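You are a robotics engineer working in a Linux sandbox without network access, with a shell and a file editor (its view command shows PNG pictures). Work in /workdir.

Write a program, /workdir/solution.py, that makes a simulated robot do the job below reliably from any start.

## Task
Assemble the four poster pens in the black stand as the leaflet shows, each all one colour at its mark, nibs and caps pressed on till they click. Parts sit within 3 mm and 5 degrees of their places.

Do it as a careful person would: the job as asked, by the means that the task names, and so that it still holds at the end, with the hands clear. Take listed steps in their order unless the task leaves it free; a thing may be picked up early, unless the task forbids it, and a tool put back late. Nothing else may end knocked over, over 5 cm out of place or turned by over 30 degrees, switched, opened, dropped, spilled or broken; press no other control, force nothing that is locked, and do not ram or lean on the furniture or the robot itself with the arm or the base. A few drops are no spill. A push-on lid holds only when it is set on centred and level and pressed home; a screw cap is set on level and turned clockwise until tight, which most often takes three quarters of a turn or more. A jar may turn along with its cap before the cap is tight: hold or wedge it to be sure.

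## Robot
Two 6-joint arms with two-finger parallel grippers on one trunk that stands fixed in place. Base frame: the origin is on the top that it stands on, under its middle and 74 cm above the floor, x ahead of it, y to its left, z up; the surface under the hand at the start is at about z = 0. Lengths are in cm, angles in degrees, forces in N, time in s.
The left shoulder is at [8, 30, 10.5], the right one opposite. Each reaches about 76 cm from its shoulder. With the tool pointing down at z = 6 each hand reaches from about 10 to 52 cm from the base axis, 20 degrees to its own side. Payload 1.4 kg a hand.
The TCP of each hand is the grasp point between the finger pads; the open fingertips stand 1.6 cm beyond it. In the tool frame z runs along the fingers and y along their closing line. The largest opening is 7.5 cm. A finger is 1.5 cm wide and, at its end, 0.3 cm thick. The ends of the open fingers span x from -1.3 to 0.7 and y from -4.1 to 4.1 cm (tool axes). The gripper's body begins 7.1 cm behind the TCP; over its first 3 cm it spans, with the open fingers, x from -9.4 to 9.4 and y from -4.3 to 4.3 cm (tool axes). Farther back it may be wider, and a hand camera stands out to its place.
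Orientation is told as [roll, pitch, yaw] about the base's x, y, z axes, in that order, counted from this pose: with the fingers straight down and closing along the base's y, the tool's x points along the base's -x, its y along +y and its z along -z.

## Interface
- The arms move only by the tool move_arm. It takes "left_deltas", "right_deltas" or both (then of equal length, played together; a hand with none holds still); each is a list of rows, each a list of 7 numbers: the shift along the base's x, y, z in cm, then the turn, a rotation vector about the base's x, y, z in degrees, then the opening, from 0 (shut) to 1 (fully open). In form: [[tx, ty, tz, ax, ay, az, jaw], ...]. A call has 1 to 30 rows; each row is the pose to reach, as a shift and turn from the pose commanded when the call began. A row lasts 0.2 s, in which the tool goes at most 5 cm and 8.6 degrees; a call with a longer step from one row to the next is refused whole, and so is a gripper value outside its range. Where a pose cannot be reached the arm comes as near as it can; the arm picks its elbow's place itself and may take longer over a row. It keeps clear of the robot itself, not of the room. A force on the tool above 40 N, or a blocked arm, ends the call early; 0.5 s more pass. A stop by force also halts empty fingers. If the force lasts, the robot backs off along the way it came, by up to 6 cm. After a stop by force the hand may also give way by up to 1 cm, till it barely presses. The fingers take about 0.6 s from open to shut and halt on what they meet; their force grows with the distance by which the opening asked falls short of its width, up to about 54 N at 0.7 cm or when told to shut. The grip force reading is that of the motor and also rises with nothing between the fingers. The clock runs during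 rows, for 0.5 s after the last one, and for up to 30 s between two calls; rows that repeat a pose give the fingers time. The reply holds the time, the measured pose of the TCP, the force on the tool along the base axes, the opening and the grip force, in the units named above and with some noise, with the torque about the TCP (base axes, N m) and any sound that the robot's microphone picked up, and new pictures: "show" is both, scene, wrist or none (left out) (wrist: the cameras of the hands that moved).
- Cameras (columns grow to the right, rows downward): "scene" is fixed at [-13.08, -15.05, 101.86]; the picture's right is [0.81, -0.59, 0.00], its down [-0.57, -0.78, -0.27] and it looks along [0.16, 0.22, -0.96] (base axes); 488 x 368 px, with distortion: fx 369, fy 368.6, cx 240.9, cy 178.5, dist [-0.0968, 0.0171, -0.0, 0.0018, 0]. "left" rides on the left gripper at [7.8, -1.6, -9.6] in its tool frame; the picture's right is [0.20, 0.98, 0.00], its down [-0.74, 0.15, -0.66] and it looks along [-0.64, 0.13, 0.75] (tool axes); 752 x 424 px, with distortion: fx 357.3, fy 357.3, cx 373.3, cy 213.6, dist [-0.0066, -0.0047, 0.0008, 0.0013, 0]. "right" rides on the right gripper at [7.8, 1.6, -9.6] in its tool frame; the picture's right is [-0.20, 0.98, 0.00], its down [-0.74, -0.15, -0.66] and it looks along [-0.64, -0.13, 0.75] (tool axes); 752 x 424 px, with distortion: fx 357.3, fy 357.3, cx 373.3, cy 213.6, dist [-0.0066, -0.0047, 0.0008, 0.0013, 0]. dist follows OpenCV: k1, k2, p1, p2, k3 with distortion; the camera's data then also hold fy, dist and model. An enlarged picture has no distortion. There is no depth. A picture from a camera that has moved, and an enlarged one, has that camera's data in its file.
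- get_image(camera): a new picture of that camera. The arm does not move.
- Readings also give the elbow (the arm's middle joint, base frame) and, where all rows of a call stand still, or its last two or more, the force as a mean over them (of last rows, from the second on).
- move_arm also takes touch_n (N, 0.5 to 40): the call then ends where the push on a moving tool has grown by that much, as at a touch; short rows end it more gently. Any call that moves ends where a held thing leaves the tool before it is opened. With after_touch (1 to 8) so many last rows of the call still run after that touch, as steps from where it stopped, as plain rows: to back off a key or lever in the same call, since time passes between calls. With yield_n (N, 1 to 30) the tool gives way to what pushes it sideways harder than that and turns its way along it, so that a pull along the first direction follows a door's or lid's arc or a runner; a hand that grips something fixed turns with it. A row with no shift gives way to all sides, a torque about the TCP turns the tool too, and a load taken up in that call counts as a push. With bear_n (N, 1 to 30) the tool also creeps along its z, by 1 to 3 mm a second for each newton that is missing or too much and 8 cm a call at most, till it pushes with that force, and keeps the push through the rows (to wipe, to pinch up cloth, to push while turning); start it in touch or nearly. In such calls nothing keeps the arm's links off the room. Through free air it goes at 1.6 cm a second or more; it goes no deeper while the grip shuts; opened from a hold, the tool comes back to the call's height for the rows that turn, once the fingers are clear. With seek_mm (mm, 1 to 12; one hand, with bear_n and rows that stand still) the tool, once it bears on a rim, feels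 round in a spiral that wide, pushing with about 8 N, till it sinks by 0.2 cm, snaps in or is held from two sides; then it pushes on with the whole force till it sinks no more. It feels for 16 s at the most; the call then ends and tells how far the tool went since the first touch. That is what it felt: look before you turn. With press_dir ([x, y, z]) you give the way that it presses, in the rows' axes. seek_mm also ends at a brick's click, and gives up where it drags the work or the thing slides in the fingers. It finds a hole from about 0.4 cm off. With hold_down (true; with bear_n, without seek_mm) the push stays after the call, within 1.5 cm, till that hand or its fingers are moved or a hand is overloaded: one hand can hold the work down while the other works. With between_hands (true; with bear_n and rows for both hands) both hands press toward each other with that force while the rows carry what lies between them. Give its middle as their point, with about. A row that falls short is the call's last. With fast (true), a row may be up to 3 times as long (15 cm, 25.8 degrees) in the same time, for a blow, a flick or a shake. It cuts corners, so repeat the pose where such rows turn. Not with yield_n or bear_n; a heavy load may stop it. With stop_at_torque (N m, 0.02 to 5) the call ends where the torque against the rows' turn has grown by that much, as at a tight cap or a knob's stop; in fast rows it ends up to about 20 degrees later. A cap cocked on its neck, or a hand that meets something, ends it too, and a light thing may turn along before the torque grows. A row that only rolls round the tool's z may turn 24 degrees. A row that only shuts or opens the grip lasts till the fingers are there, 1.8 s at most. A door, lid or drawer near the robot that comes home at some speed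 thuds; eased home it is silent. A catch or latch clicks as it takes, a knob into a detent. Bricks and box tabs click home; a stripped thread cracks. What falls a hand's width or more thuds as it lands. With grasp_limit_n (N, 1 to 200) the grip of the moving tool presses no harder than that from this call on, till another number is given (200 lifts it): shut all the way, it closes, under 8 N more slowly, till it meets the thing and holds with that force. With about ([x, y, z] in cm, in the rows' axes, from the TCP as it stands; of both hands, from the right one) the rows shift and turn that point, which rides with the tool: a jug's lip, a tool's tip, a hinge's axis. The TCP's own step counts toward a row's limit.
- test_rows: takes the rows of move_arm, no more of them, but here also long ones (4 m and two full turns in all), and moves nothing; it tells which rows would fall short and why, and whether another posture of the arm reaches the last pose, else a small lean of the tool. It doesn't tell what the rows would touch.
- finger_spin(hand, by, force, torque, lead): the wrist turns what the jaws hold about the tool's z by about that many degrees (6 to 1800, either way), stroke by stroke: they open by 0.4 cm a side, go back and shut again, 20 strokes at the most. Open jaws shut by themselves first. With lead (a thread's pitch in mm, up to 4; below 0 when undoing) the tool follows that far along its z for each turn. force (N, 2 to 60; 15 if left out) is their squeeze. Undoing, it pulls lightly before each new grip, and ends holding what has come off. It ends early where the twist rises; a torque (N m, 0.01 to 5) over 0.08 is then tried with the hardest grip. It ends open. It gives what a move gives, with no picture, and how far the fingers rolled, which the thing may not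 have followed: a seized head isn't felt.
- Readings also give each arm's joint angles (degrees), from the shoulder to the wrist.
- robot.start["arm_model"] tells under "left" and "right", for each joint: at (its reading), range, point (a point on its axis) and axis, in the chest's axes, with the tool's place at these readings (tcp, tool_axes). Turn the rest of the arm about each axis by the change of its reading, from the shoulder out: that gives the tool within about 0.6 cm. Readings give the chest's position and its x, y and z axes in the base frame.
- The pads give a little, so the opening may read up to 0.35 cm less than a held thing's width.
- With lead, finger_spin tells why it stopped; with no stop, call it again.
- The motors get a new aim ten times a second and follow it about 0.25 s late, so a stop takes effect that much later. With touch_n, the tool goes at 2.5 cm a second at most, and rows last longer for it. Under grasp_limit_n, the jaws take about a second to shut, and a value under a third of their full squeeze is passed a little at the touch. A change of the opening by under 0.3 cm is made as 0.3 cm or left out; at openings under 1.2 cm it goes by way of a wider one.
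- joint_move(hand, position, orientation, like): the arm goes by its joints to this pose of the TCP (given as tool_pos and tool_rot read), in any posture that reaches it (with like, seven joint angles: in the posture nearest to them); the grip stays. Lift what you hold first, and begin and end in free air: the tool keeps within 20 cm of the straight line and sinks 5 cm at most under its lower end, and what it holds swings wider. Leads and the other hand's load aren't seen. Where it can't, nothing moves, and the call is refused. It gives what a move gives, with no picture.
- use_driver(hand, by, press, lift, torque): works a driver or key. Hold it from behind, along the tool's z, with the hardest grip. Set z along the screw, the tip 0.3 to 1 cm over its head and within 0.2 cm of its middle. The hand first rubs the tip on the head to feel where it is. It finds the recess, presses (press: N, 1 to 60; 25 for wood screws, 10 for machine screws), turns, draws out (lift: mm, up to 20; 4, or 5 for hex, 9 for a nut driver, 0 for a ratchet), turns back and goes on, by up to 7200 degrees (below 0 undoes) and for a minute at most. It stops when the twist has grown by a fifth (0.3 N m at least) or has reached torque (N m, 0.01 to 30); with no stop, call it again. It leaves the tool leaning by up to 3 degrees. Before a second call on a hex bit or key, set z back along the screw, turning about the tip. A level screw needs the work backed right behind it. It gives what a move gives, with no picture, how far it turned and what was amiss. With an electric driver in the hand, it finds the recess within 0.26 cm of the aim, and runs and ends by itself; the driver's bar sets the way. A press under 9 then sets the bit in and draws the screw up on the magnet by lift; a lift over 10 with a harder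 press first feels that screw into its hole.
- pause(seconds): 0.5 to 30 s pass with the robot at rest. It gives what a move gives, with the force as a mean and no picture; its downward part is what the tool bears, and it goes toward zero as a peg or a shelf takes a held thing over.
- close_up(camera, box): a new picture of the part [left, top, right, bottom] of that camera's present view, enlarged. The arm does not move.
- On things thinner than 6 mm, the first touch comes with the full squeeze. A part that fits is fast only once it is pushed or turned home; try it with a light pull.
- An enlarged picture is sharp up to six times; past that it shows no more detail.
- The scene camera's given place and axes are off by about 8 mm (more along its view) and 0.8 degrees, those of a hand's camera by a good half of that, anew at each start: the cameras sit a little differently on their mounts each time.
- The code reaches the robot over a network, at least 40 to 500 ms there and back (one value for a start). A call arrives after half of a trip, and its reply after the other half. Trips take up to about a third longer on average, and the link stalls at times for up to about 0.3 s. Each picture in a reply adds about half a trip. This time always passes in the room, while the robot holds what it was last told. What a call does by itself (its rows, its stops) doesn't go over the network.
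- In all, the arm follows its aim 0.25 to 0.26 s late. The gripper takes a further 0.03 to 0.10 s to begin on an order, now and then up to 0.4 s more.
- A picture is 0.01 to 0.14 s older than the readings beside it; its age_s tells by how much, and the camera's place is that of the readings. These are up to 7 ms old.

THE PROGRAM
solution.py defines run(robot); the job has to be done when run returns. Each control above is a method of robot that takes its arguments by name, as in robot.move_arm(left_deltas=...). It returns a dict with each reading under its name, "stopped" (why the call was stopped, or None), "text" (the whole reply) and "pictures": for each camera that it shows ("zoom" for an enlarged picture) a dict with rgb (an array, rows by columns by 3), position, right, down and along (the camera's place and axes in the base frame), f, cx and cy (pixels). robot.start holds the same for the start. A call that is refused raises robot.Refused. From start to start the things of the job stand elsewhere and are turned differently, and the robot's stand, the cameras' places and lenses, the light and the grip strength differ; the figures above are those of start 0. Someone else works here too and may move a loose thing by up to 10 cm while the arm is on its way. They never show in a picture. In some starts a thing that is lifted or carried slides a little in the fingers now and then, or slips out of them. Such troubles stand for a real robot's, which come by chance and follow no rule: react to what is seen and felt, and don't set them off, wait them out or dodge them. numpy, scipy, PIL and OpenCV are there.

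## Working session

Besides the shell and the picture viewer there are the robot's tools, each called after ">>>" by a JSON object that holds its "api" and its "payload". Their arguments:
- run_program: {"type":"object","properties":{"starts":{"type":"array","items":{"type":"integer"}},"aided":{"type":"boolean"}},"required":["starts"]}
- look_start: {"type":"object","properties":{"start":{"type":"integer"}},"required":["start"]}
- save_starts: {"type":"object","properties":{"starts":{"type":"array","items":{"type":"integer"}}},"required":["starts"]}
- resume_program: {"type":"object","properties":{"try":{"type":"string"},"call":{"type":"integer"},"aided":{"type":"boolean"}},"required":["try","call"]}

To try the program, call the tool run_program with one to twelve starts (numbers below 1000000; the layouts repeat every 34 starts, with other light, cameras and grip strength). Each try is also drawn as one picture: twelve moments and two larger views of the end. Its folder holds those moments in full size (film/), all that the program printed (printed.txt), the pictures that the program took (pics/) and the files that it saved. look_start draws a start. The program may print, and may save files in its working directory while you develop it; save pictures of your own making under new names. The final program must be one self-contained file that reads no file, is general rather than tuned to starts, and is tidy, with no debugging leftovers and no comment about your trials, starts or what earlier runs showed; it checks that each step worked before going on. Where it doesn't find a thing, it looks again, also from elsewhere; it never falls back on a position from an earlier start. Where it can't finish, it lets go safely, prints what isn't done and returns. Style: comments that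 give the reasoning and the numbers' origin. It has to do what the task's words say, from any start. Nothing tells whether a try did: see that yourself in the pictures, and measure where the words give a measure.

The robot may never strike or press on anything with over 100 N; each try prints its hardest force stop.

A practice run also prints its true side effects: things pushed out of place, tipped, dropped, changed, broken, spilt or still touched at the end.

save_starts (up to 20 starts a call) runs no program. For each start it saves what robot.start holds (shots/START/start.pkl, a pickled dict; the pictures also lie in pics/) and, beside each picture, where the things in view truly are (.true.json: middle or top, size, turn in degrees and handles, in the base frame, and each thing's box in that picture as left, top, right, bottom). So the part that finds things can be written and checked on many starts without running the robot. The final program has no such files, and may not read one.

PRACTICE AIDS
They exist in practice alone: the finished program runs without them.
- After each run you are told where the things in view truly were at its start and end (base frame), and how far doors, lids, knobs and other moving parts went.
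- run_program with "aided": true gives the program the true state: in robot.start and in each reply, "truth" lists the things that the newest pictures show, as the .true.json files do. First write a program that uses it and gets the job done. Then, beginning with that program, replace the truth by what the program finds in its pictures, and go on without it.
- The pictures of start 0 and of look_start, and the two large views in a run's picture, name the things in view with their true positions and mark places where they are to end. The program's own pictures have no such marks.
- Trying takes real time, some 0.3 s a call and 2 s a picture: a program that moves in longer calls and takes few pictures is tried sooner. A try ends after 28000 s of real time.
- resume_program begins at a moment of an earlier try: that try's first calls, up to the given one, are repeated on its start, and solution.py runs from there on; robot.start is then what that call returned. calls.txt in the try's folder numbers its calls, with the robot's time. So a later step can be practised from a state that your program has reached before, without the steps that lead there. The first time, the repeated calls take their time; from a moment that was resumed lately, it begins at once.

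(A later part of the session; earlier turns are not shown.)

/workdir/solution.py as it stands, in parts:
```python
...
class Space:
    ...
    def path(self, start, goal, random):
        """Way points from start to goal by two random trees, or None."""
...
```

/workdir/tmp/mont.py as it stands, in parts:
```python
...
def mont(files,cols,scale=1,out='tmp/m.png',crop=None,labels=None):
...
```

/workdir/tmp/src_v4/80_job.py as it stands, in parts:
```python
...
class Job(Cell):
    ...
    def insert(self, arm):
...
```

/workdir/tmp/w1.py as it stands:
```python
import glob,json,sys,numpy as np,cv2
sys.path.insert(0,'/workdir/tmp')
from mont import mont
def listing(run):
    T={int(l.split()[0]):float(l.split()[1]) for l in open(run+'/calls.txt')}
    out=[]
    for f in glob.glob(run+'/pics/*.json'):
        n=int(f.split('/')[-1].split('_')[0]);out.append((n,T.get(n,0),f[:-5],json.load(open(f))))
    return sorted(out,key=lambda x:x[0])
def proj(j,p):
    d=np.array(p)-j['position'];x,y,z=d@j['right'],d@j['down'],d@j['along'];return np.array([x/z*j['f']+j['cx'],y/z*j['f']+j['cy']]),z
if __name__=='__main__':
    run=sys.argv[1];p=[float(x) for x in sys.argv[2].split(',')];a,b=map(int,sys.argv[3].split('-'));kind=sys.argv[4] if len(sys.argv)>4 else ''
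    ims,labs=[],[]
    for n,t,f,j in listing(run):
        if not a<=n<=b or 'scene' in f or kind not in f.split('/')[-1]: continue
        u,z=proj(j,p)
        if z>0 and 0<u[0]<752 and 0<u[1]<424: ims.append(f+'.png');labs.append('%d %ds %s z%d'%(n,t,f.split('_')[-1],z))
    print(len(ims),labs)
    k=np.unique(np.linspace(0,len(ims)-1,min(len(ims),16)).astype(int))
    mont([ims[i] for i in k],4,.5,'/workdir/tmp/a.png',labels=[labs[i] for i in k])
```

>>> {"api": "run_program", "payload": {"starts": [233,234,235,236,237,238,239,240]}}

```text
start 233: the program ran to its end; ended at 1660 s after 866 calls; force stops 0; side effects: none; picture: runs/043_start233/film.png
truly, at the start (base frame, cm): iron pen stand middle [18.2, 12.4, 1.9], turned 172.0 degrees; red pen barrel middle [21.6, 33.4, 5.2], turned -93.0 degrees; red ink core middle [16.6, 38.6, 4.6], turned -93.0 degrees; yellow pen barrel middle [22.1, 43.4, 5.2], turned -93.0 degrees; yellow ink core middle [16.2, 28.6, 4.6], turned -93.0 degrees; green pen barrel middle [21.4, 28.4, 5.2], turned -93.0 degrees; green ink core middle [16.9, 43.6, 4.6], turned -93.0 degrees; blue pen barrel middle [21.8, 38.4, 5.2], turned -93.0 degrees; blue ink core middle [16.4, 33.6, 4.6], turned -93.0 degrees; yellow pen nib middle [11.2, -7.7, 0.7], turned -132.0 degrees; yellow pen cap middle [21.6, -14.0, 3.4], turned -90.0 degrees; green pen nib middle [13.5, -0.5, 0.7], turned 159.0 degrees; green pen cap middle [21.6, -19.0, 3.4], turned -90.0 degrees; blue pen nib middle [16.4, -14.0, 2.7], turned -90.0 degrees; pen set leaflet middle [43.5, 22.4, 13.3], turned -92.0 degrees; barrel rack middle [19.1, 36.0, 1.2], turned -93.0 degrees
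truly, at the end (base frame, cm): iron pen stand middle [18.2, 12.4, 1.9], turned 172.0 degrees; red pen barrel middle [25.6, 11.0, 5.6], turned -157.0 degrees; yellow pen barrel middle [20.6, 11.7, 5.6], turned -137.0 degrees; green pen barrel middle [15.6, 12.3, 5.6], turned -173.0 degrees; blue pen barrel middle [10.7, 13.0, 5.6], turned -169.0 degrees; red pen nib middle [25.6, 11.0, 11.5], turned -130.0 degrees; red pen cap middle [25.6, 11.0, 12.5], turned -134.0 degrees; yellow pen nib middle [20.6, 11.7, 11.5], turned -140.0 degrees; yellow pen cap middle [20.6, 11.7, 12.5], turned 11.0 degrees; green pen nib middle [15.6, 12.3, 11.5], turned 6.0 degrees; green pen cap middle [15.6, 12.3, 12.5], turned -8.0 degrees; blue pen nib middle [10.7, 13.0, 11.5], turned -42.0 degrees; blue pen cap middle [10.7, 13.0, 12.5], turned 135.0 degrees; barrel rack middle [19.1, 36.0, 1.2], turned -93.0 degrees
All four pens are assembled.

start 234: the program ran to its end; ended at 1550 s after 809 calls; force stops 0; side effects: none; picture: runs/043_start234/film.png
truly, at the start (base frame, cm): iron pen stand middle [18.9, 14.1, 1.9], turned -131.0 degrees; red pen barrel middle [21.6, 33.0, 5.2], turned -90.0 degrees; red ink core middle [16.4, 38.0, 4.6], turned -90.0 degrees; yellow pen barrel middle [21.6, 43.0, 5.2], turned -90.0 degrees; green pen barrel middle [21.6, 28.0, 5.2], turned -90.0 degrees; green ink core middle [16.4, 43.0, 4.6], turned -90.0 degrees; blue pen barrel middle [21.6, 38.0, 5.2], turned -90.0 degrees; blue ink core middle [16.4, 33.0, 4.6], turned -90.0 degrees; red pen nib middle [15.3, -24.0, 0.7], turned -54.0 degrees; red pen cap middle [19.0, -4.2, 2.4], turned -37.0 degrees; yellow pen nib middle [16.4, -9.0, 2.7], turned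 -90.0 degrees; yellow pen cap middle [21.6, -14.0, 3.4], turned -90.0 degrees; green pen nib middle [11.8, -5.8, 0.7], turned -105.0 degrees; green pen cap middle [21.6, -19.0, 3.4], turned -90.0 degrees; blue pen nib middle [16.4, -14.0, 2.7], turned -90.0 degrees; blue pen cap middle [21.6, -9.0, 3.4], turned -90.0 degrees
truly, at the end (base frame, cm): iron pen stand middle [18.9, 14.1, 1.9], turned -131.0 degrees; red pen barrel middle [24.1, 19.5, 5.6], turned -155.0 degrees; yellow pen barrel middle [20.8, 15.8, 5.6], turned -127.0 degrees; green pen barrel middle [17.5, 11.9, 5.6], turned -160.0 degrees; blue pen barrel middle [14.2, 8.2, 5.6], turned -146.0 degrees; red pen nib middle [24.1, 19.5, 11.5], turned -67.0 degrees; red pen cap middle [24.1, 19.5, 12.5], turned 122.0 degrees; yellow pen nib middle [20.8, 15.8, 11.5], turned -132.0 degrees; yellow pen cap middle [20.8, 15.8, 12.5], turned -6.0 degrees; green pen nib middle [17.5, 11.9, 11.5], turned -148.0 degrees; green pen cap middle [17.5, 11.9, 12.5], turned -9.0 degrees; blue pen cap middle [14.2, 8.2, 12.5], turned -141.0 degrees; barrel rack middle [19.0, 35.5, 1.2], turned -90.0 degrees
All four pens are assembled.

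start 235: the program ran to its end; ended at 1690 s after 927 calls; force stops 0; side effects: none; picture: runs/043_start235/film.png
truly, at the start (base frame, cm): iron pen stand middle [18.9, 11.6, 1.9], turned 13.0 degrees; red pen barrel middle [21.6, 33.0, 5.2], turned -90.0 degrees; red ink core middle [16.4, 38.0, 4.6], turned -90.0 degrees; yellow pen barrel middle [21.6, 43.0, 5.2], turned -90.0 degrees; yellow ink core middle [16.4, 28.0, 4.6], turned -90.0 degrees; green pen barrel middle [21.6, 28.0, 5.2], turned -90.0 degrees; green ink core middle [16.4, 43.0, 4.6], turned -90.0 degrees; blue pen barrel middle [21.6, 38.0, 5.2], turned -90.0 degrees; blue ink core middle [16.4, 33.0, 4.6], turned -90.0 degrees; red pen nib middle [12.9, -20.2, 0.7], turned 150.0 degrees; yellow pen nib middle [16.4, -9.0, 2.7], turned -90.0 degrees; yellow pen cap middle [21.6, -14.0, 3.4], turned -90.0 degrees; green pen nib middle [13.1, -6.2, 1.3], turned 169.0 degrees; green pen cap middle [20.1, -17.8, 2.4], turned 128.0 degrees; blue pen nib middle [11.2, -14.4, 0.7], turned 160.0 degrees; blue pen cap middle [29.9, -1.9, 1.0], turned 49.0 degrees
truly, at the end (base frame, cm): iron pen stand middle [18.9, 11.6, 1.9], turned 13.0 degrees; red pen barrel middle [11.6, 10.3, 5.6], turned 157.0 degrees; yellow pen barrel middle [16.4, 11.4, 5.6], turned -163.0 degrees; green pen barrel middle [21.3, 12.5, 5.6], turned -180.0 degrees; blue pen barrel middle [26.1, 13.7, 5.6], turned -152.0 degrees; red pen nib middle [11.6, 10.3, 11.5], turned -112.0 degrees; red pen cap middle [11.6, 10.3, 12.5], turned 32.0 degrees; yellow pen nib middle [16.4, 11.4, 11.5], turned -155.0 degrees; yellow pen cap middle [16.4, 11.4, 12.5], turned -12.0 degrees; green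 pen nib middle [21.3, 12.5, 11.5], turned 66.0 degrees; green pen cap middle [21.3, 12.5, 12.5], turned -73.0 degrees; blue pen nib middle [26.1, 13.7, 11.5], turned -88.0 degrees; blue pen cap middle [26.1, 13.7, 12.5], turned -132.0 degrees; barrel rack middle [19.0, 35.5, 1.2], turned -90.0 degrees
All four pens are assembled.

start 236: the program ran to its end; ended at 1885 s after 940 calls; force stops 0; side effects: none; picture: runs/043_start236/film.png
truly, at the start (base frame, cm): iron pen stand middle [16.5, 11.6, 1.9], turned -59.0 degrees; red pen barrel middle [21.6, 33.0, 5.2], turned -90.0 degrees; red ink core middle [16.4, 38.0, 4.6], turned -90.0 degrees; yellow pen barrel middle [21.6, 43.0, 5.2], turned -90.0 degrees; green pen barrel middle [21.6, 28.0, 5.2], turned -90.0 degrees; green ink core middle [16.4, 43.0, 4.6], turned -90.0 degrees; blue pen barrel middle [21.6, 38.0, 5.2], turned -90.0 degrees; blue ink core middle [16.4, 33.0, 4.6], turned -90.0 degrees; red pen cap middle [25.2, -2.1, 1.0], turned 24.0 degrees; yellow pen nib middle [11.4, -11.0, 0.7], turned 128.0 degrees; yellow pen cap middle [21.6, -14.0, 3.4], turned -90.0 degrees; green pen nib middle [16.4, -4.0, 2.7], turned -90.0 degrees; green pen cap middle [29.8, -20.3, 1.0], turned -176.0 degrees; blue pen nib middle [16.4, -14.0, 2.7], turned -90.0 degrees; blue pen cap middle [21.6, -9.0, 3.4], turned -90.0 degrees; barrel rack middle [19.0, 35.5, 1.2], turned -90.0 degrees
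truly, at the end (base frame, cm): iron pen stand middle [16.5, 11.6, 1.9], turned -59.0 degrees; red pen barrel middle [13.1, 18.2, 5.6], turned -177.0 degrees; yellow pen barrel middle [15.6, 14.0, 5.6], turned -135.0 degrees; green pen barrel middle [18.2, 9.7, 5.6], turned -149.0 degrees; blue pen barrel middle [20.7, 5.4, 5.6], turned 171.0 degrees; red pen nib middle [13.1, 18.2, 11.5], turned -126.0 degrees; red pen cap middle [13.1, 18.2, 12.5], turned 120.0 degrees; yellow pen nib middle [15.6, 14.0, 11.5], turned -147.0 degrees; yellow pen cap middle [15.6, 14.0, 12.5], turned -15.0 degrees; green pen nib middle [18.2, 9.7, 11.5], turned -153.0 degrees; green pen cap middle [18.2, 9.7, 12.5], turned 127.0 degrees; blue pen cap middle [20.7, 5.4, 12.5], turned -2.0 degrees; barrel rack middle [19.0, 35.5, 1.2], turned -90.0 degrees
All four pens are assembled.

start 237: the program ran to its end; ended at 1618 s after 933 calls; force stops 0; side effects: none; picture: runs/043_start237/film.png
truly, at the start (base frame, cm): iron pen stand middle [16.2, 14.7, 1.9], turned -179.0 degrees; red pen barrel middle [21.6, 43.0, 5.2], turned -90.0 degrees; red ink core middle [16.4, 48.0, 4.6], turned -90.0 degrees; yellow pen barrel middle [21.6, 53.0, 5.2], turned -90.0 degrees; yellow ink core middle [16.4, 38.0, 4.6], turned -90.0 degrees; green pen barrel middle [21.6, 38.0, 5.2], turned -90.0 degrees; green ink core middle [16.4, 53.0, 4.6], turned -90.0 degrees; blue pen barrel middle [21.6, 48.0, 5.2], turned -90.0 degrees; blue ink core middle [16.4, 43.0, 4.6], turned -90.0 degrees; red pen nib middle [18.7, -12.2, 1.3], turned -80.0 degrees; yellow pen nib middle [16.4, 1.0, 2.7], turned -90.0 degrees; yellow pen cap middle [21.6, -4.0, 3.4],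 turned -90.0 degrees; green pen nib middle [16.4, 6.0, 2.7], turned -90.0 degrees; green pen cap middle [20.1, -7.7, 2.4], turned 133.0 degrees; blue pen nib middle [12.0, -8.5, 0.7], turned -96.0 degrees; blue pen cap middle [21.6, 1.0, 3.4], turned -90.0 degrees
truly, at the end (base frame, cm): iron pen stand middle [16.2, 14.7, 1.9], turned -179.0 degrees; red pen barrel middle [23.7, 14.4, 5.6], turned -138.0 degrees; green pen barrel middle [13.7, 14.3, 5.6], turned -133.0 degrees; blue pen barrel middle [8.7, 14.2, 5.6], turned -164.0 degrees; red pen nib middle [23.7, 14.4, 11.5], turned 92.0 degrees; red pen cap middle [23.7, 14.4, 12.5], turned 112.0 degrees; yellow pen cap middle [18.7, 14.3, 12.5], turned -120.0 degrees; green pen cap middle [13.7, 14.3, 12.5], turned -86.0 degrees; blue pen cap middle [8.7, 14.2, 12.5], turned -159.0 degrees; barrel rack middle [19.0, 45.5, 1.2], turned -90.0 degrees
All four pens are assembled.

start 238: the program ran to its end; ended at 1641 s after 807 calls; force stops 0; side effects: none; picture: runs/043_start238/film.png
truly, at the start (base frame, cm): iron pen stand middle [18.3, 9.3, 1.9], turned 6.0 degrees; red pen barrel middle [22.2, 33.9, 5.2], turned -84.0 degrees; red ink core middle [16.5, 38.3, 4.6], turned -84.0 degrees; yellow pen barrel middle [21.1, 43.8, 5.2], turned -84.0 degrees; yellow ink core middle [17.6, 28.3, 4.6], turned -84.0 degrees; green pen barrel middle [22.8, 28.9, 5.2], turned -84.0 degrees; green ink core middle [15.9, 43.2, 4.6], turned -84.0 degrees; blue pen barrel middle [21.6, 38.8, 5.2], turned -84.0 degrees; blue ink core middle [17.0, 33.3, 4.6], turned -84.0 degrees; yellow pen nib middle [16.4, -9.0, 2.7], turned -90.0 degrees; yellow pen cap middle [21.6,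 -14.0, 3.4], turned -90.0 degrees; green pen nib middle [12.6, -3.4, 0.7], turned 5.0 degrees; green pen cap middle [21.6, -19.0, 3.4], turned -90.0 degrees; blue pen nib middle [16.4, -14.0, 2.7], turned -90.0 degrees; blue pen cap middle [21.6, -9.0, 3.4], turned -90.0 degrees; pen set leaflet middle [42.5, 17.4, 13.3], turned -85.0 degrees
truly, at the end (base frame, cm): iron pen stand middle [18.3, 9.3, 1.9], turned 6.0 degrees; red pen barrel middle [10.8, 8.9, 5.6], turned -180.0 degrees; yellow pen barrel middle [15.7, 9.5, 5.6], turned -158.0 degrees; green pen barrel middle [20.7, 10.0, 5.6], turned -159.0 degrees; blue pen barrel middle [25.7, 10.4, 5.6], turned -158.0 degrees; red pen nib middle [10.8, 8.9, 11.5], turned -101.0 degrees; red pen cap middle [10.8, 8.9, 12.5], turned 33.0 degrees; yellow pen nib middle [15.7, 9.5, 11.5], turned -154.0 degrees; yellow pen cap middle [15.7, 9.5, 12.5], turned -34.0 degrees; green pen nib middle [20.7, 10.0, 11.5], turned 75.0 degrees; green pen cap middle [20.7, 10.0, 12.5], turned -58.0 degrees; blue pen nib middle [25.7, 10.4, 11.5], turned -27.0 degrees; blue pen cap middle [25.7, 10.4, 12.5], turned -98.0 degrees; barrel rack middle [19.3, 36.1, 1.2], turned -84.0 degrees
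All four pens are assembled.

start 239: the program ran to its end; ended at 1465 s after 857 calls; force stops 0; side effects: none; picture: runs/043_start239/film.png
truly, at the start (base frame, cm): iron pen stand middle [21.7, 10.8, 1.9], turned -40.0 degrees; red pen barrel middle [21.6, 33.0, 5.2], turned -90.0 degrees; red ink core middle [16.4, 38.0, 4.6], turned -90.0 degrees; yellow pen barrel middle [21.6, 43.0, 5.2], turned -90.0 degrees; yellow ink core middle [16.4, 28.0, 4.6], turned -90.0 degrees; green pen barrel middle [21.6, 28.0, 5.2], turned -90.0 degrees; green ink core middle [16.4, 43.0, 4.6], turned -90.0 degrees; blue pen barrel middle [21.6, 38.0, 5.2], turned -90.0 degrees; blue ink core middle [16.4, 33.0, 4.6], turned -90.0 degrees; red pen cap middle [22.8, -3.8, 3.4], turned -91.0 degrees; yellow pen cap middle [22.5, -13.8, 3.4], turned -91.0 degrees; green pen cap middle [31.8, -20.4, 1.0], turned 1.0 degrees; blue pen cap middle [24.0, -9.6, 2.4], turned 122.0 degrees; barrel rack middle [19.0, 35.5, 1.2], turned -90.0 degrees; teal t-shirt middle [43.3, -48.0, 3.0], its own corners (two of the hem, then the upper outer ends) [[35.6, -45.9, 0.2], [42.2, -50.9, 0.5], [42.1, -56.6, 0.1], [37.8, -39.1, 0.1]], the middle of its top edge [53.2, -50.5, 0.9], 18% lying open; pen set leaflet middle [43.7, 11.0, 13.3], turned -90.0 degrees
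truly, at the end (base frame, cm): iron pen stand middle [21.7, 10.8, 1.9], turned -40.0 degrees; blue pen barrel middle [27.7, 6.3, 5.6], turned -103.0 degrees; green pen cap middle [23.9, 9.6, 12.5], turned -57.0 degrees; blue pen nib middle [27.7, 6.3, 11.5], turned -119.0 degrees; blue pen cap middle [27.7, 6.3, 12.5], turned -131.0 degrees; barrel rack middle [19.0, 35.5, 1.2], turned -90.0 degrees
All four pens are assembled.

start 240: the program ran to its end; ended at 1567 s after 880 calls; force stops 0; side effects: none; picture: runs/043_start240/film.png
truly, at the start (base frame, cm): iron pen stand middle [14.3, 14.6, 1.9], turned -174.0 degrees; red pen barrel middle [21.6, 43.0, 5.2], turned -90.0 degrees; red ink core middle [16.4, 48.0, 4.6], turned -90.0 degrees; yellow pen barrel middle [21.6, 53.0, 5.2], turned -90.0 degrees; yellow ink core middle [16.4, 38.0, 4.6], turned -90.0 degrees; green pen barrel middle [21.6, 38.0, 5.2], turned -90.0 degrees; green ink core middle [16.4, 53.0, 4.6], turned -90.0 degrees; blue pen barrel middle [21.6, 48.0, 5.2], turned -90.0 degrees; blue ink core middle [16.4, 43.0, 4.6], turned -90.0 degrees; red pen nib middle [16.7, -9.1, 2.7], turned -90.0 degrees; yellow pen nib middle [16.7, 0.9, 2.7], turned -90.0 degrees; yellow pen cap middle [21.9, -4.2, 3.4], turned -90.0 degrees; green pen nib middle [11.8, 4.4, 0.7], turned 165.0 degrees; green pen cap middle [24.1, -14.1, 1.0], turned -107.0 degrees; blue pen nib middle [16.7, -4.1, 2.7], turned -90.0 degrees; blue pen cap middle [27.1, -0.7, 1.0], turned 3.0 degrees
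truly, at the end (base frame, cm): iron pen stand middle [14.3, 14.6, 1.9], turned -174.0 degrees; red pen barrel middle [21.8, 15.0, 5.6], turned -136.0 degrees; yellow pen barrel middle [16.8, 14.4, 5.6], turned -145.0 degrees; green pen barrel middle [11.9, 13.9, 5.6], turned -147.0 degrees; blue pen barrel middle [6.9, 13.5, 5.6], turned 94.0 degrees; red pen nib middle [21.8, 15.0, 11.5], turned -124.0 degrees; red pen cap middle [21.8, 15.0, 12.5], turned -41.0 degrees; yellow pen nib middle [16.8, 14.4, 11.5], turned 33.0 degrees; yellow pen cap middle [16.8, 14.4, 12.5], turned 21.0 degrees; green pen nib middle [11.9, 13.9, 11.5], turned -103.0 degrees; green pen cap middle [11.9, 13.9, 12.5], turned -135.0 degrees; blue pen nib middle [6.9, 13.5, 11.5], turned -172.0 degrees; blue pen cap middle [6.9, 13.5, 12.5], turned 66.0 degrees; barrel rack middle [19.0, 45.5, 1.2], turned -90.0 degrees
All four pens are assembled.
```

```bash
cd /workdir; ls runs/042_start225; head -c 1500 runs/042_start225/calls.txt; echo; cut -d' ' -f3- runs/04[23]_*/calls.txt | sed 's/[0-9.-]\+/N/g' | cut -c1-110 | sort | uniq -c | sort -rn | head -20; cat runs/042_start225/printed.txt
```

```text
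calls.txt
film
film.png
pics
printed.txt
solution.py
1 0.2 s get_image
2 2.0 s move_arm
3 2.2 s get_image
4 4.1 s move_arm
5 4.4 s get_image
6 4.7 s close_up
7 10.8 s move_arm
8 11.0 s get_image
9 12.9 s move_arm
10 13.2 s get_image
11 15.1 s move_arm
12 15.3 s get_image
13 15.7 s close_up
14 23.6 s move_arm
15 28.0 s move_arm
16 28.3 s get_image
17 28.9 s close_up
18 37.5 s move_arm
19 41.5 s move_arm
20 41.7 s get_image
21 42.3 s close_up
22 50.2 s move_arm
23 50.4 s get_image
24 51.0 s close_up
25 57.6 s move_arm
26 57.8 s get_image
27 58.4 s close_up
28 66.8 s move_arm
29 67.0 s get_image
30 67.7 s close_up
31 75.3 s move_arm
32 82.1 s move_arm
33 83.6 s move_arm
34 83.9 s get_image
35 84.5 s close_up
36 93.6 s move_arm
37 93.9 s get_image
38 94.5 s close_up
39 105.7 s move_arm
40 106.8 s move_arm
41 107.0 s get_image
42 107.6 s close_up
43 117.0 s move_arm
44 117.2 s get_image
45 117.8 s close_up
46 127.2 s move_arm
47 127.5 s get_image
48 128.0 s close_up
49 134.6 s move_arm
50 134.9 s get_image
51 141.7 s move_arm
52 141.9 s get_image
53 149.3 s move_arm
54 153.7 s move_arm
55 158.1 s move_arm
56 158.3 s get_image
57 165.7 s move_arm
58 165.9 s get_image
59 198.2 s move_arm
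60 198.4 s get_image
61 199.0 s close_up
62 209.3 s close_up
63 214.0 s close_up
64 215.6 s close_up
65 219.3 s close_up
66 226.8 s move_arm
67 227.0 s get_image
68 227.6 s close_up
69 238.3 s close_up
70 242.4 s close_up
71 244.7 s close_up
72 248.0 s close_up
73 255.8 s move_arm
74 256.0 s get_image
75 256.5 s close_up
76 267.6 s move_arm
77 274.5 s
  11309 s move_arm
   1749 s close_up
   1439 s get_image
      5 s joint_move
All four pens are assembled.
```

```bash
cd /workdir; cmp solution.py tmp/final_v10.py && cmp solution.py runs/043_start240/solution.py && echo same; cat tmp/mont.py; python3 - <<'E'
import sys,glob;sys.path.insert(0,'tmp')
from w1 import listing
from mont import mont
runs=['runs/042_start231','runs/042_start232']+sorted(glob.glob('runs/043_*'))
ims,labs=[],[]
for r in runs:
    L=[x for x in listing(r) if 'scene' not in x[2].split('/')[-1]]
    wide=[x for x in L if 'zoom' not in x[2].split('/')[-1]]
    print(r,len(L),[x[2].split('/')[-1] for x in L[-4:]])
    ims.append(wide[-1][2]+'.png');labs.append(r[-3:]+' %ds'%wide[-1][1])
mont(ims,3,.66,'tmp/a.png',labels=labs)
E
```

```text
same
import sys,cv2,numpy as np
def mont(files,cols,scale=1,out='tmp/m.png',crop=None,labels=None):
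    ims=[]
    for i,f in enumerate(files):
        im=cv2.imread(f) if isinstance(f,str) else f
        if crop: im=im[crop[1]:crop[3],crop[0]:crop[2]]
        im=cv2.resize(im,None,fx=scale,fy=scale,interpolation=cv2.INTER_CUBIC if scale>1 else cv2.INTER_AREA)
        if labels: cv2.putText(im,str(labels[i]),(3,14),0,0.5,(255,0,255),1)
        ims.append(im)
    h=max(i.shape[0] for i in ims);w=max(i.shape[1] for i in ims)
    rows=(len(ims)+cols-1)//cols
    M=np.zeros((rows*h,cols*w,3),np.uint8)
    for k,im in enumerate(ims):
        M[k//cols*h:k//cols*h+im.shape[0],k%cols*w:k%cols*w+im.shape[1]]=im
    cv2.imwrite(out,M)
runs/042_start231 210 ['1052_left', '1053_zoom', '1071_left', '1072_zoom']
runs/042_start232 214 ['971_left', '972_zoom', '992_left', '993_zoom']
runs/043_start233 190 ['896_left', '897_zoom', '916_left', '917_zoom']
runs/043_start234 189 ['841_left', '842_zoom', '861_left', '862_zoom']
runs/043_start235 220 ['956_left', '957_zoom', '979_left', '980_zoom']
runs/043_start236 204 ['975_left', '976_zoom', '994_left', '995_zoom']
runs/043_start237 217 ['967_left', '968_zoom', '984_left', '985_zoom']
runs/043_start238 180 ['840_left', '841_zoom', '858_left', '859_zoom']
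runs/043_start239 198 ['885_left', '886_zoom', '906_left', '907_zoom']
runs/043_start240 196 ['913_left', '914_zoom', '930_left', '931_zoom']
```

View /workdir/tmp/a.png

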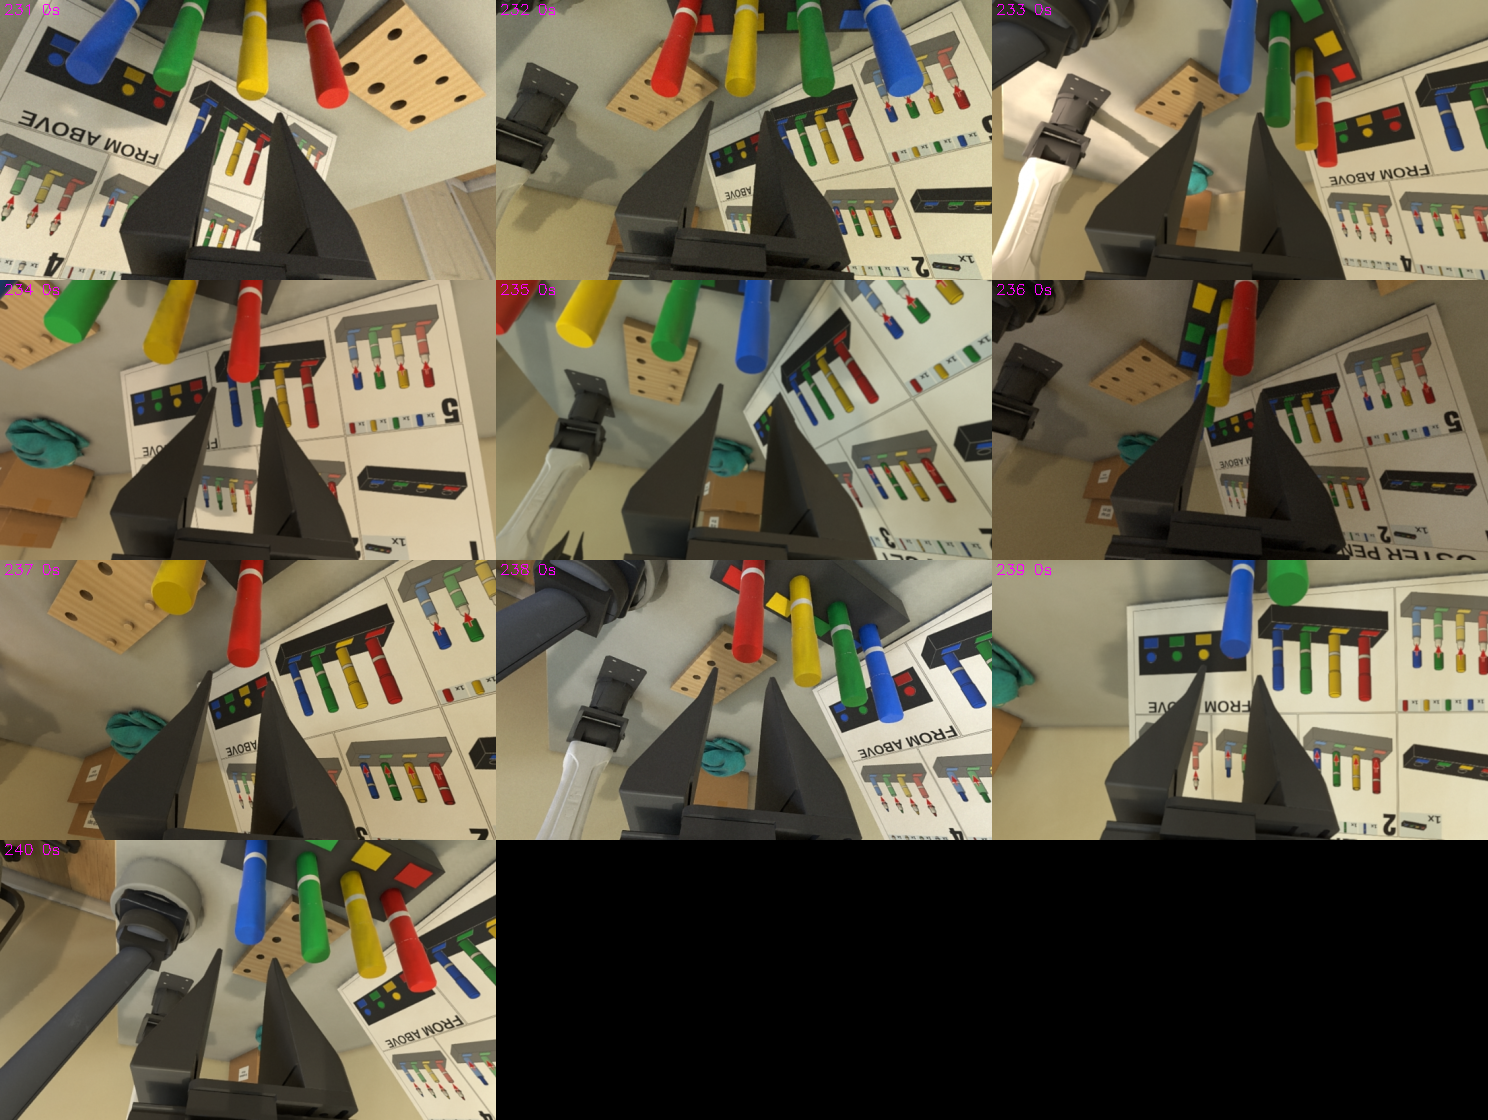

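```bash
cd /workdir && python3 - <<'E'
import sys,glob;sys.path.insert(0,'tmp')
from w1 import listing
from mont import mont
L=[x for x in listing('runs/043_start239') if 'scene' not in x[2].split('/')[-1]][-24:]
L=[x for x in L if 'zoom' not in x[2].split('/')[-1]][-9:]
mont([x[2]+'.png' for x in L],3,.66,'tmp/a.png',labels=[x[2].split('/')[-1] for x in L])
E
grep -n "def look_over" -A28 src/60_cell.py; grep -n "def search" -A32 src/60_cell.py; cat runs/043_start239/pics/906_left.json
```

```text
159:    def look_over(self, points, earlier, distances=(22, 40)):
160-        """Takes the picture that adds most to the earlier views of these points."""
161-        seen = [(view.camera[:3, 3] - points, view.sees(points, self.solids())) for view in earlier]
162-        best = (0, None, None)
163-        for arm in self.arms:
164-            q = self.viewpoints(arm, points, distances, (45, 90), 120)
165-            if not len(q):
166-                continue
167-            lines, shown = self.sight_lines(arm, q, points)
168-            gain = shown * ramp(length(lines), 60, 24) * ramp(unit(lines)[..., 2], 0.4, 0.75)
169-            for line, was_seen in seen:  # a view from nearly the same side adds little
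170-                again = 0.35 + 0.6 * ramp(angle_between(lines, line), 35, 10)
171-                gain = gain * (1 - again * was_seen * ramp(length(line), 55, 28))
172-            for k in np.argsort(-gain.sum(1))[:12]:
173-                score = gain[k] @ ~in_shadow(points, points[0] + lines[k, 0], self.solids(), 0.1)
174-                score *= 1 if abs(arm.q - parked(arm.side)).max() > 8 else 0.8  # changing arms takes time
175-                best = max(best, (score, arm, q[k]), key=lambda option: option[0])
176-        if best[1] is None:
177-            raise Trouble("no place to look from")
178-        self.go(best[1], best[2])
179-        self.views.append(best[1].look())
180-        return self.views[-1]
181-
182-    def measure_mounts(self):
183-        """Pictures of the fingers at three openings tell where each camera sits; then the arm is parked."""
184-        for arm in self.arms:
185-            views = [arm.look()]
186-            for opening in (4.5, 1.5):
187-                arm.play([arm.command] * 4, jaw=opening)
327:    def search(self, part):
328-        """Looks for a part round where it was last, then everywhere."""
329-        if part.last_place is not None:
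330-            self.find_rack_again(part)
331-            for reach, count in ((10, 4), (25, 8)):  # someone may move it by 10 cm; dropped, it rolls farther
332-                area = grid(*[np.linspace(-reach, reach, 11)] * 2, [1]) + part.last_place * [1, 1, 0]
333-                self.scan([part], area[area[:, 0] > 2], count)
334-        self.scan([part], grid(np.arange(2, 40, 4), np.arange(-40, 84, 4), [1]), 12)
335-        self.scan([part], grid(np.arange(-2, 56, 5), np.arange(-65, 96, 5), [1]), 10)
336-        if part.pose is None:
337-            part.failures += 2  # a search takes long
338-            raise Trouble("the %s is nowhere to be seen" % part.name)
339-
340-    def find_rack_again(self, part):
341-        """A part that is not in its place may have gone with its rack; then so have the others."""
342-        for rack in [rack for rack in self.racks if rack.under(part.last_place[None])[0]]:
343-            area, views = grid(np.arange(-15, 16, 3), np.arange(-15, 16, 3), [0]) + rack.top[:3, 3], []
344-            while len(views) < 4 and not any(sight_rack(view, rack) for view in views):
345-                views.append(self.look_over(area, views, (26, 38)))
346-            for found in find_racks(views, self.screens()) if len(views) == 4 else ():
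347-                if found.height == rack.height:
348-                    both_ways = found.top, found.top @ turn(2, 180)
349-                    top = min(both_ways, key=lambda top: angle_between(top[:3, 0], rack.top[:3, 0]))
350-                    move = top @ inverse(rack.top)
351-                    note("rack moved", step_between(rack.top, top))
352-                    for other in self.parts.values():
353-                        if other.pose is not None and rack.under(other.pose[None, :3, 3])[0]:
354-                            other.pose = move @ other.pose
355-                    part.last_place = carry(move, [part.last_place])[0]
356-                    self.racks[self.racks.index(rack)] = Rack(top)
357-
358-    def find_stand_again(self):
359-        """Finds the stand after it may have been moved; what is in it goes along."""
{"position": [16.48, 7.61, 24.65], "right": [0.1521, 0.9796, -0.1314], "down": [0.4528, 0.0492, 0.8903], "along": [0.8786, -0.195, -0.4361], "f": 357.3, "cx": 373.3, "cy": 213.6, "fy": 357.3, "dist": [-0.0066, -0.0047, 0.0008, 0.0013, 0], "model": "radial", "age_s": 0.097}
```

View /workdir/tmp/a.png

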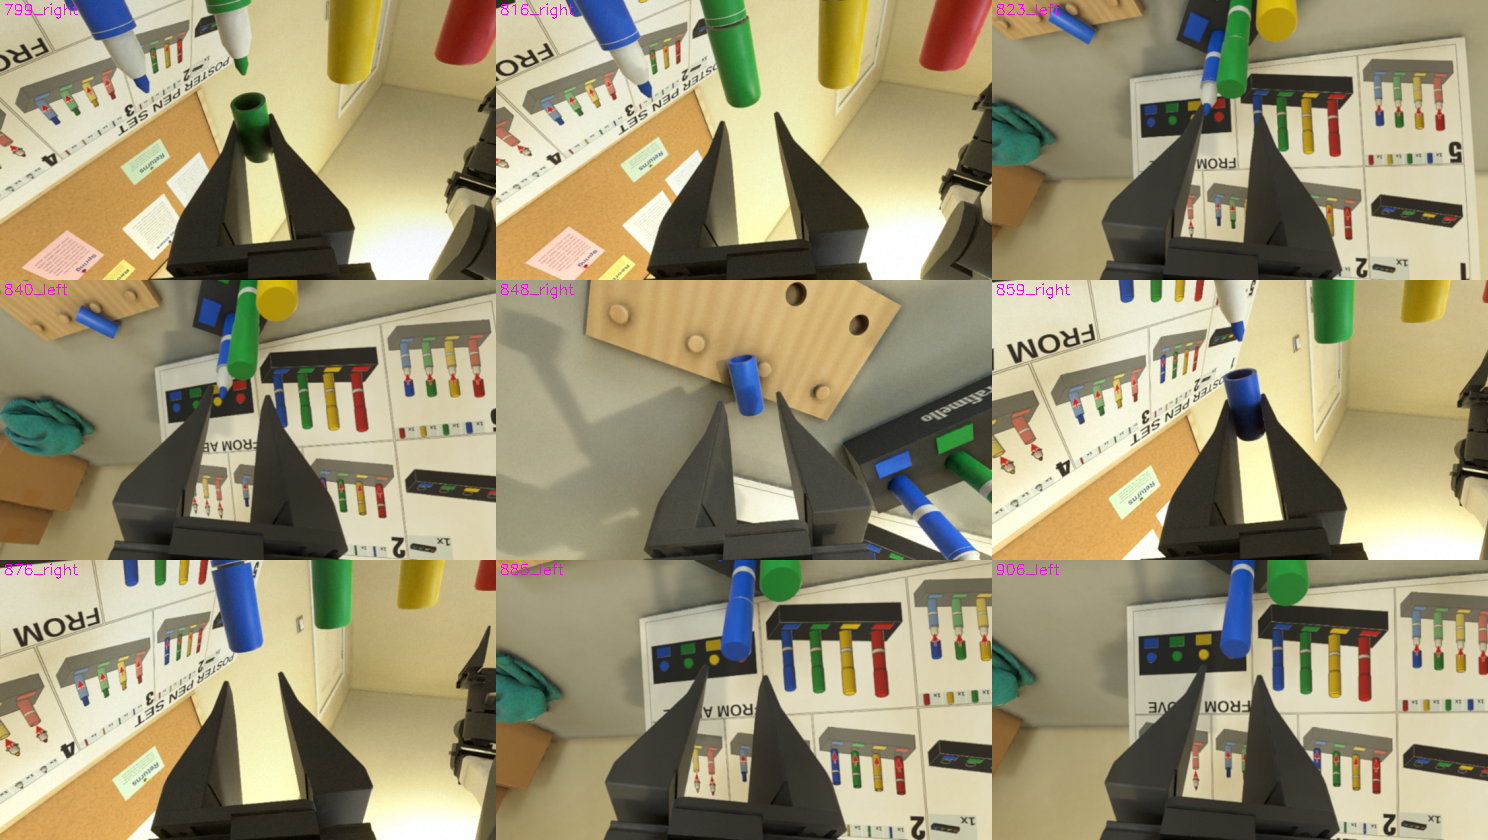

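```bash
cd /workdir && cat > tmp/w2.py <<'E'
import sys,glob,json,numpy as np;sys.path.insert(0,'tmp')
from w1 import listing
def seq(r):
    calls=[l.split() for l in open(r+'/calls.txt')]
    wide=[x for x in listing(r) if x[2].split('_')[-1] in('left','right') and x[0]>0]
    gi=[i for i,c in enumerate(calls) if c[3]=='get_image']
    assert len(gi)==len(wide),(len(gi),len(wide))
    out=[]
    for k,(i,w) in enumerate(zip(gi,wide)):
        j=gi[k+1] if k+1<len(gi) else len(calls)
        mv=sum(c[3]=='move_arm' for c in calls[i:j]);cu=sum(c[3]=='close_up' for c in calls[i:j])
        out.append(dict(t=float(calls[i][1]),mv=mv,cu=cu,z=w[3]['position'][2],az=w[3]['along'][2],f=w[2]))
    first=next(k for k,o in enumerate(out) if o['mv']>=8 and k>8)
    return out[first:]
def flagged(r):
    s=seq(r)
    # a check follows a long stretch with at least two close-ups (an insertion) or a press; anything else with a short gap is a search
    return s,[k for k,o in enumerate(s) if o['mv']<=7 and k and (s[k-1]['mv']<=7 or (s[k-1]['cu']<2 and o['az']<-0.6 and o['z']>17))]
if __name__=='__main__':
    for r in sys.argv[1:]:
        s,f=flagged(r)
        print(r[-12:],len(s),[(s[k]['f'].split('/')[-1],int(s[k]['t']),s[k-1]['mv'],s[k]['mv'],s[k]['cu'],round(s[k]['z']),round(s[k]['az'],1)) for k in f])
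E
python3 tmp/w2.py runs/040_start222 runs/040_start217 runs/040_start219 runs/039_start216; echo; python3 tmp/w2.py runs/042_* runs/043_*
```

```text
040_start222 65 [('649_left', 1149, 1, 1, 1, 24, -0.7), ('652_left', 1156, 1, 2, 1, 29, -0.9)]
040_start217 59 []
040_start219 62 [('521_left', 994, 20, 2, 1, 25, -0.6)]
039_start216 69 [('264_left', 607, 1, 1, 1, 22, -0.7), ('267_left', 614, 1, 3, 1, 23, -0.9), ('309_left', 741, 6, 1, 1, 26, -1.0), ('312_left', 748, 1, 3, 1, 23, -0.7)]

042_start224 54 []
042_start225 72 [('548_left', 972, 4, 3, 1, 22, -0.9), ('721_left', 1282, 16, 4, 1, 21, -0.7), ('1109_left', 2185, 16, 3, 1, 23, -0.7)]
042_start227 63 []
042_start228 58 []
042_start229 51 []
042_start230 64 [('650_left', 1099, 11, 1, 1, 24, -0.8), ('653_left', 1108, 1, 2, 1, 23, -0.8)]
042_start231 63 []
042_start232 72 [('584_right', 905, 13, 2, 1, 22, -0.6), ('588_right', 917, 2, 4, 0, 26, -0.6), ('593_left', 939, 4, 2, 1, 20, -1.0), ('676_left', 1053, 1, 3, 1, 22, -1.0), ('682_right', 1073, 3, 2, 1, 27, -1.0), ('699_right', 1106, 10, 2, 1, 26, -0.9), ('703_right', 1117, 2, 2, 1, 25, -0.8)]
043_start233 60 []
043_start234 58 [('588_right', 1086, 12, 1, 1, 30, -1.0), ('591_right', 1093, 1, 2, 1, 22, -0.9)]
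043_start235 63 []
043_start236 62 []
043_start237 63 [('839_left', 1341, 2, 5, 1, 15, -0.7), ('902_left', 1462, 2, 1, 1, 23, -1.0), ('905_left', 1471, 1, 1, 1, 25, -0.8), ('908_left', 1480, 1, 2, 1, 24, -0.8)]
043_start238 56 [('630_left', 1224, 16, 2, 1, 25, -0.6)]
043_start239 66 [('229_left', 449, 10, 2, 0, 29, -1.0), ('232_left', 460, 2, 2, 1, 22, -0.8), ('237_left', 470, 2, 1, 1, 29, -0.8), ('240_left', 475, 1, 1, 1, 23, -0.7), ('243_left', 482, 1, 2, 1, 23, -0.7)]
043_start240 58 []
```

```bash
cd /workdir && cat > tmp/w3.py <<'E'
import sys;sys.path.insert(0,'tmp')
from w1 import listing
from mont import mont
ims,labs=[],[]
for spec in sys.argv[1:]:
    r,ab=spec.split(':');a,b=map(int,ab.split('-'))
    for n,t,f,j in listing('runs/'+r):
        if a<=n<=b and f.split('_')[-1] in('left','right'): ims.append(f+'.png');labs.append(r[-3:]+' '+f.split('/')[-1])
print(len(ims));mont(ims,4,.55,'tmp/a.png',labels=labs)
E
python3 tmp/w3.py 042_start232:555-730 && cp tmp/a.png tmp/b.png; python3 tmp/w3.py 043_start234:555-600 043_start238:590-660 043_start239:195-262 && cp tmp/a.png tmp/c.png; python3 tmp/w3.py 043_start237:790-945
```

```text
17
20
14
```

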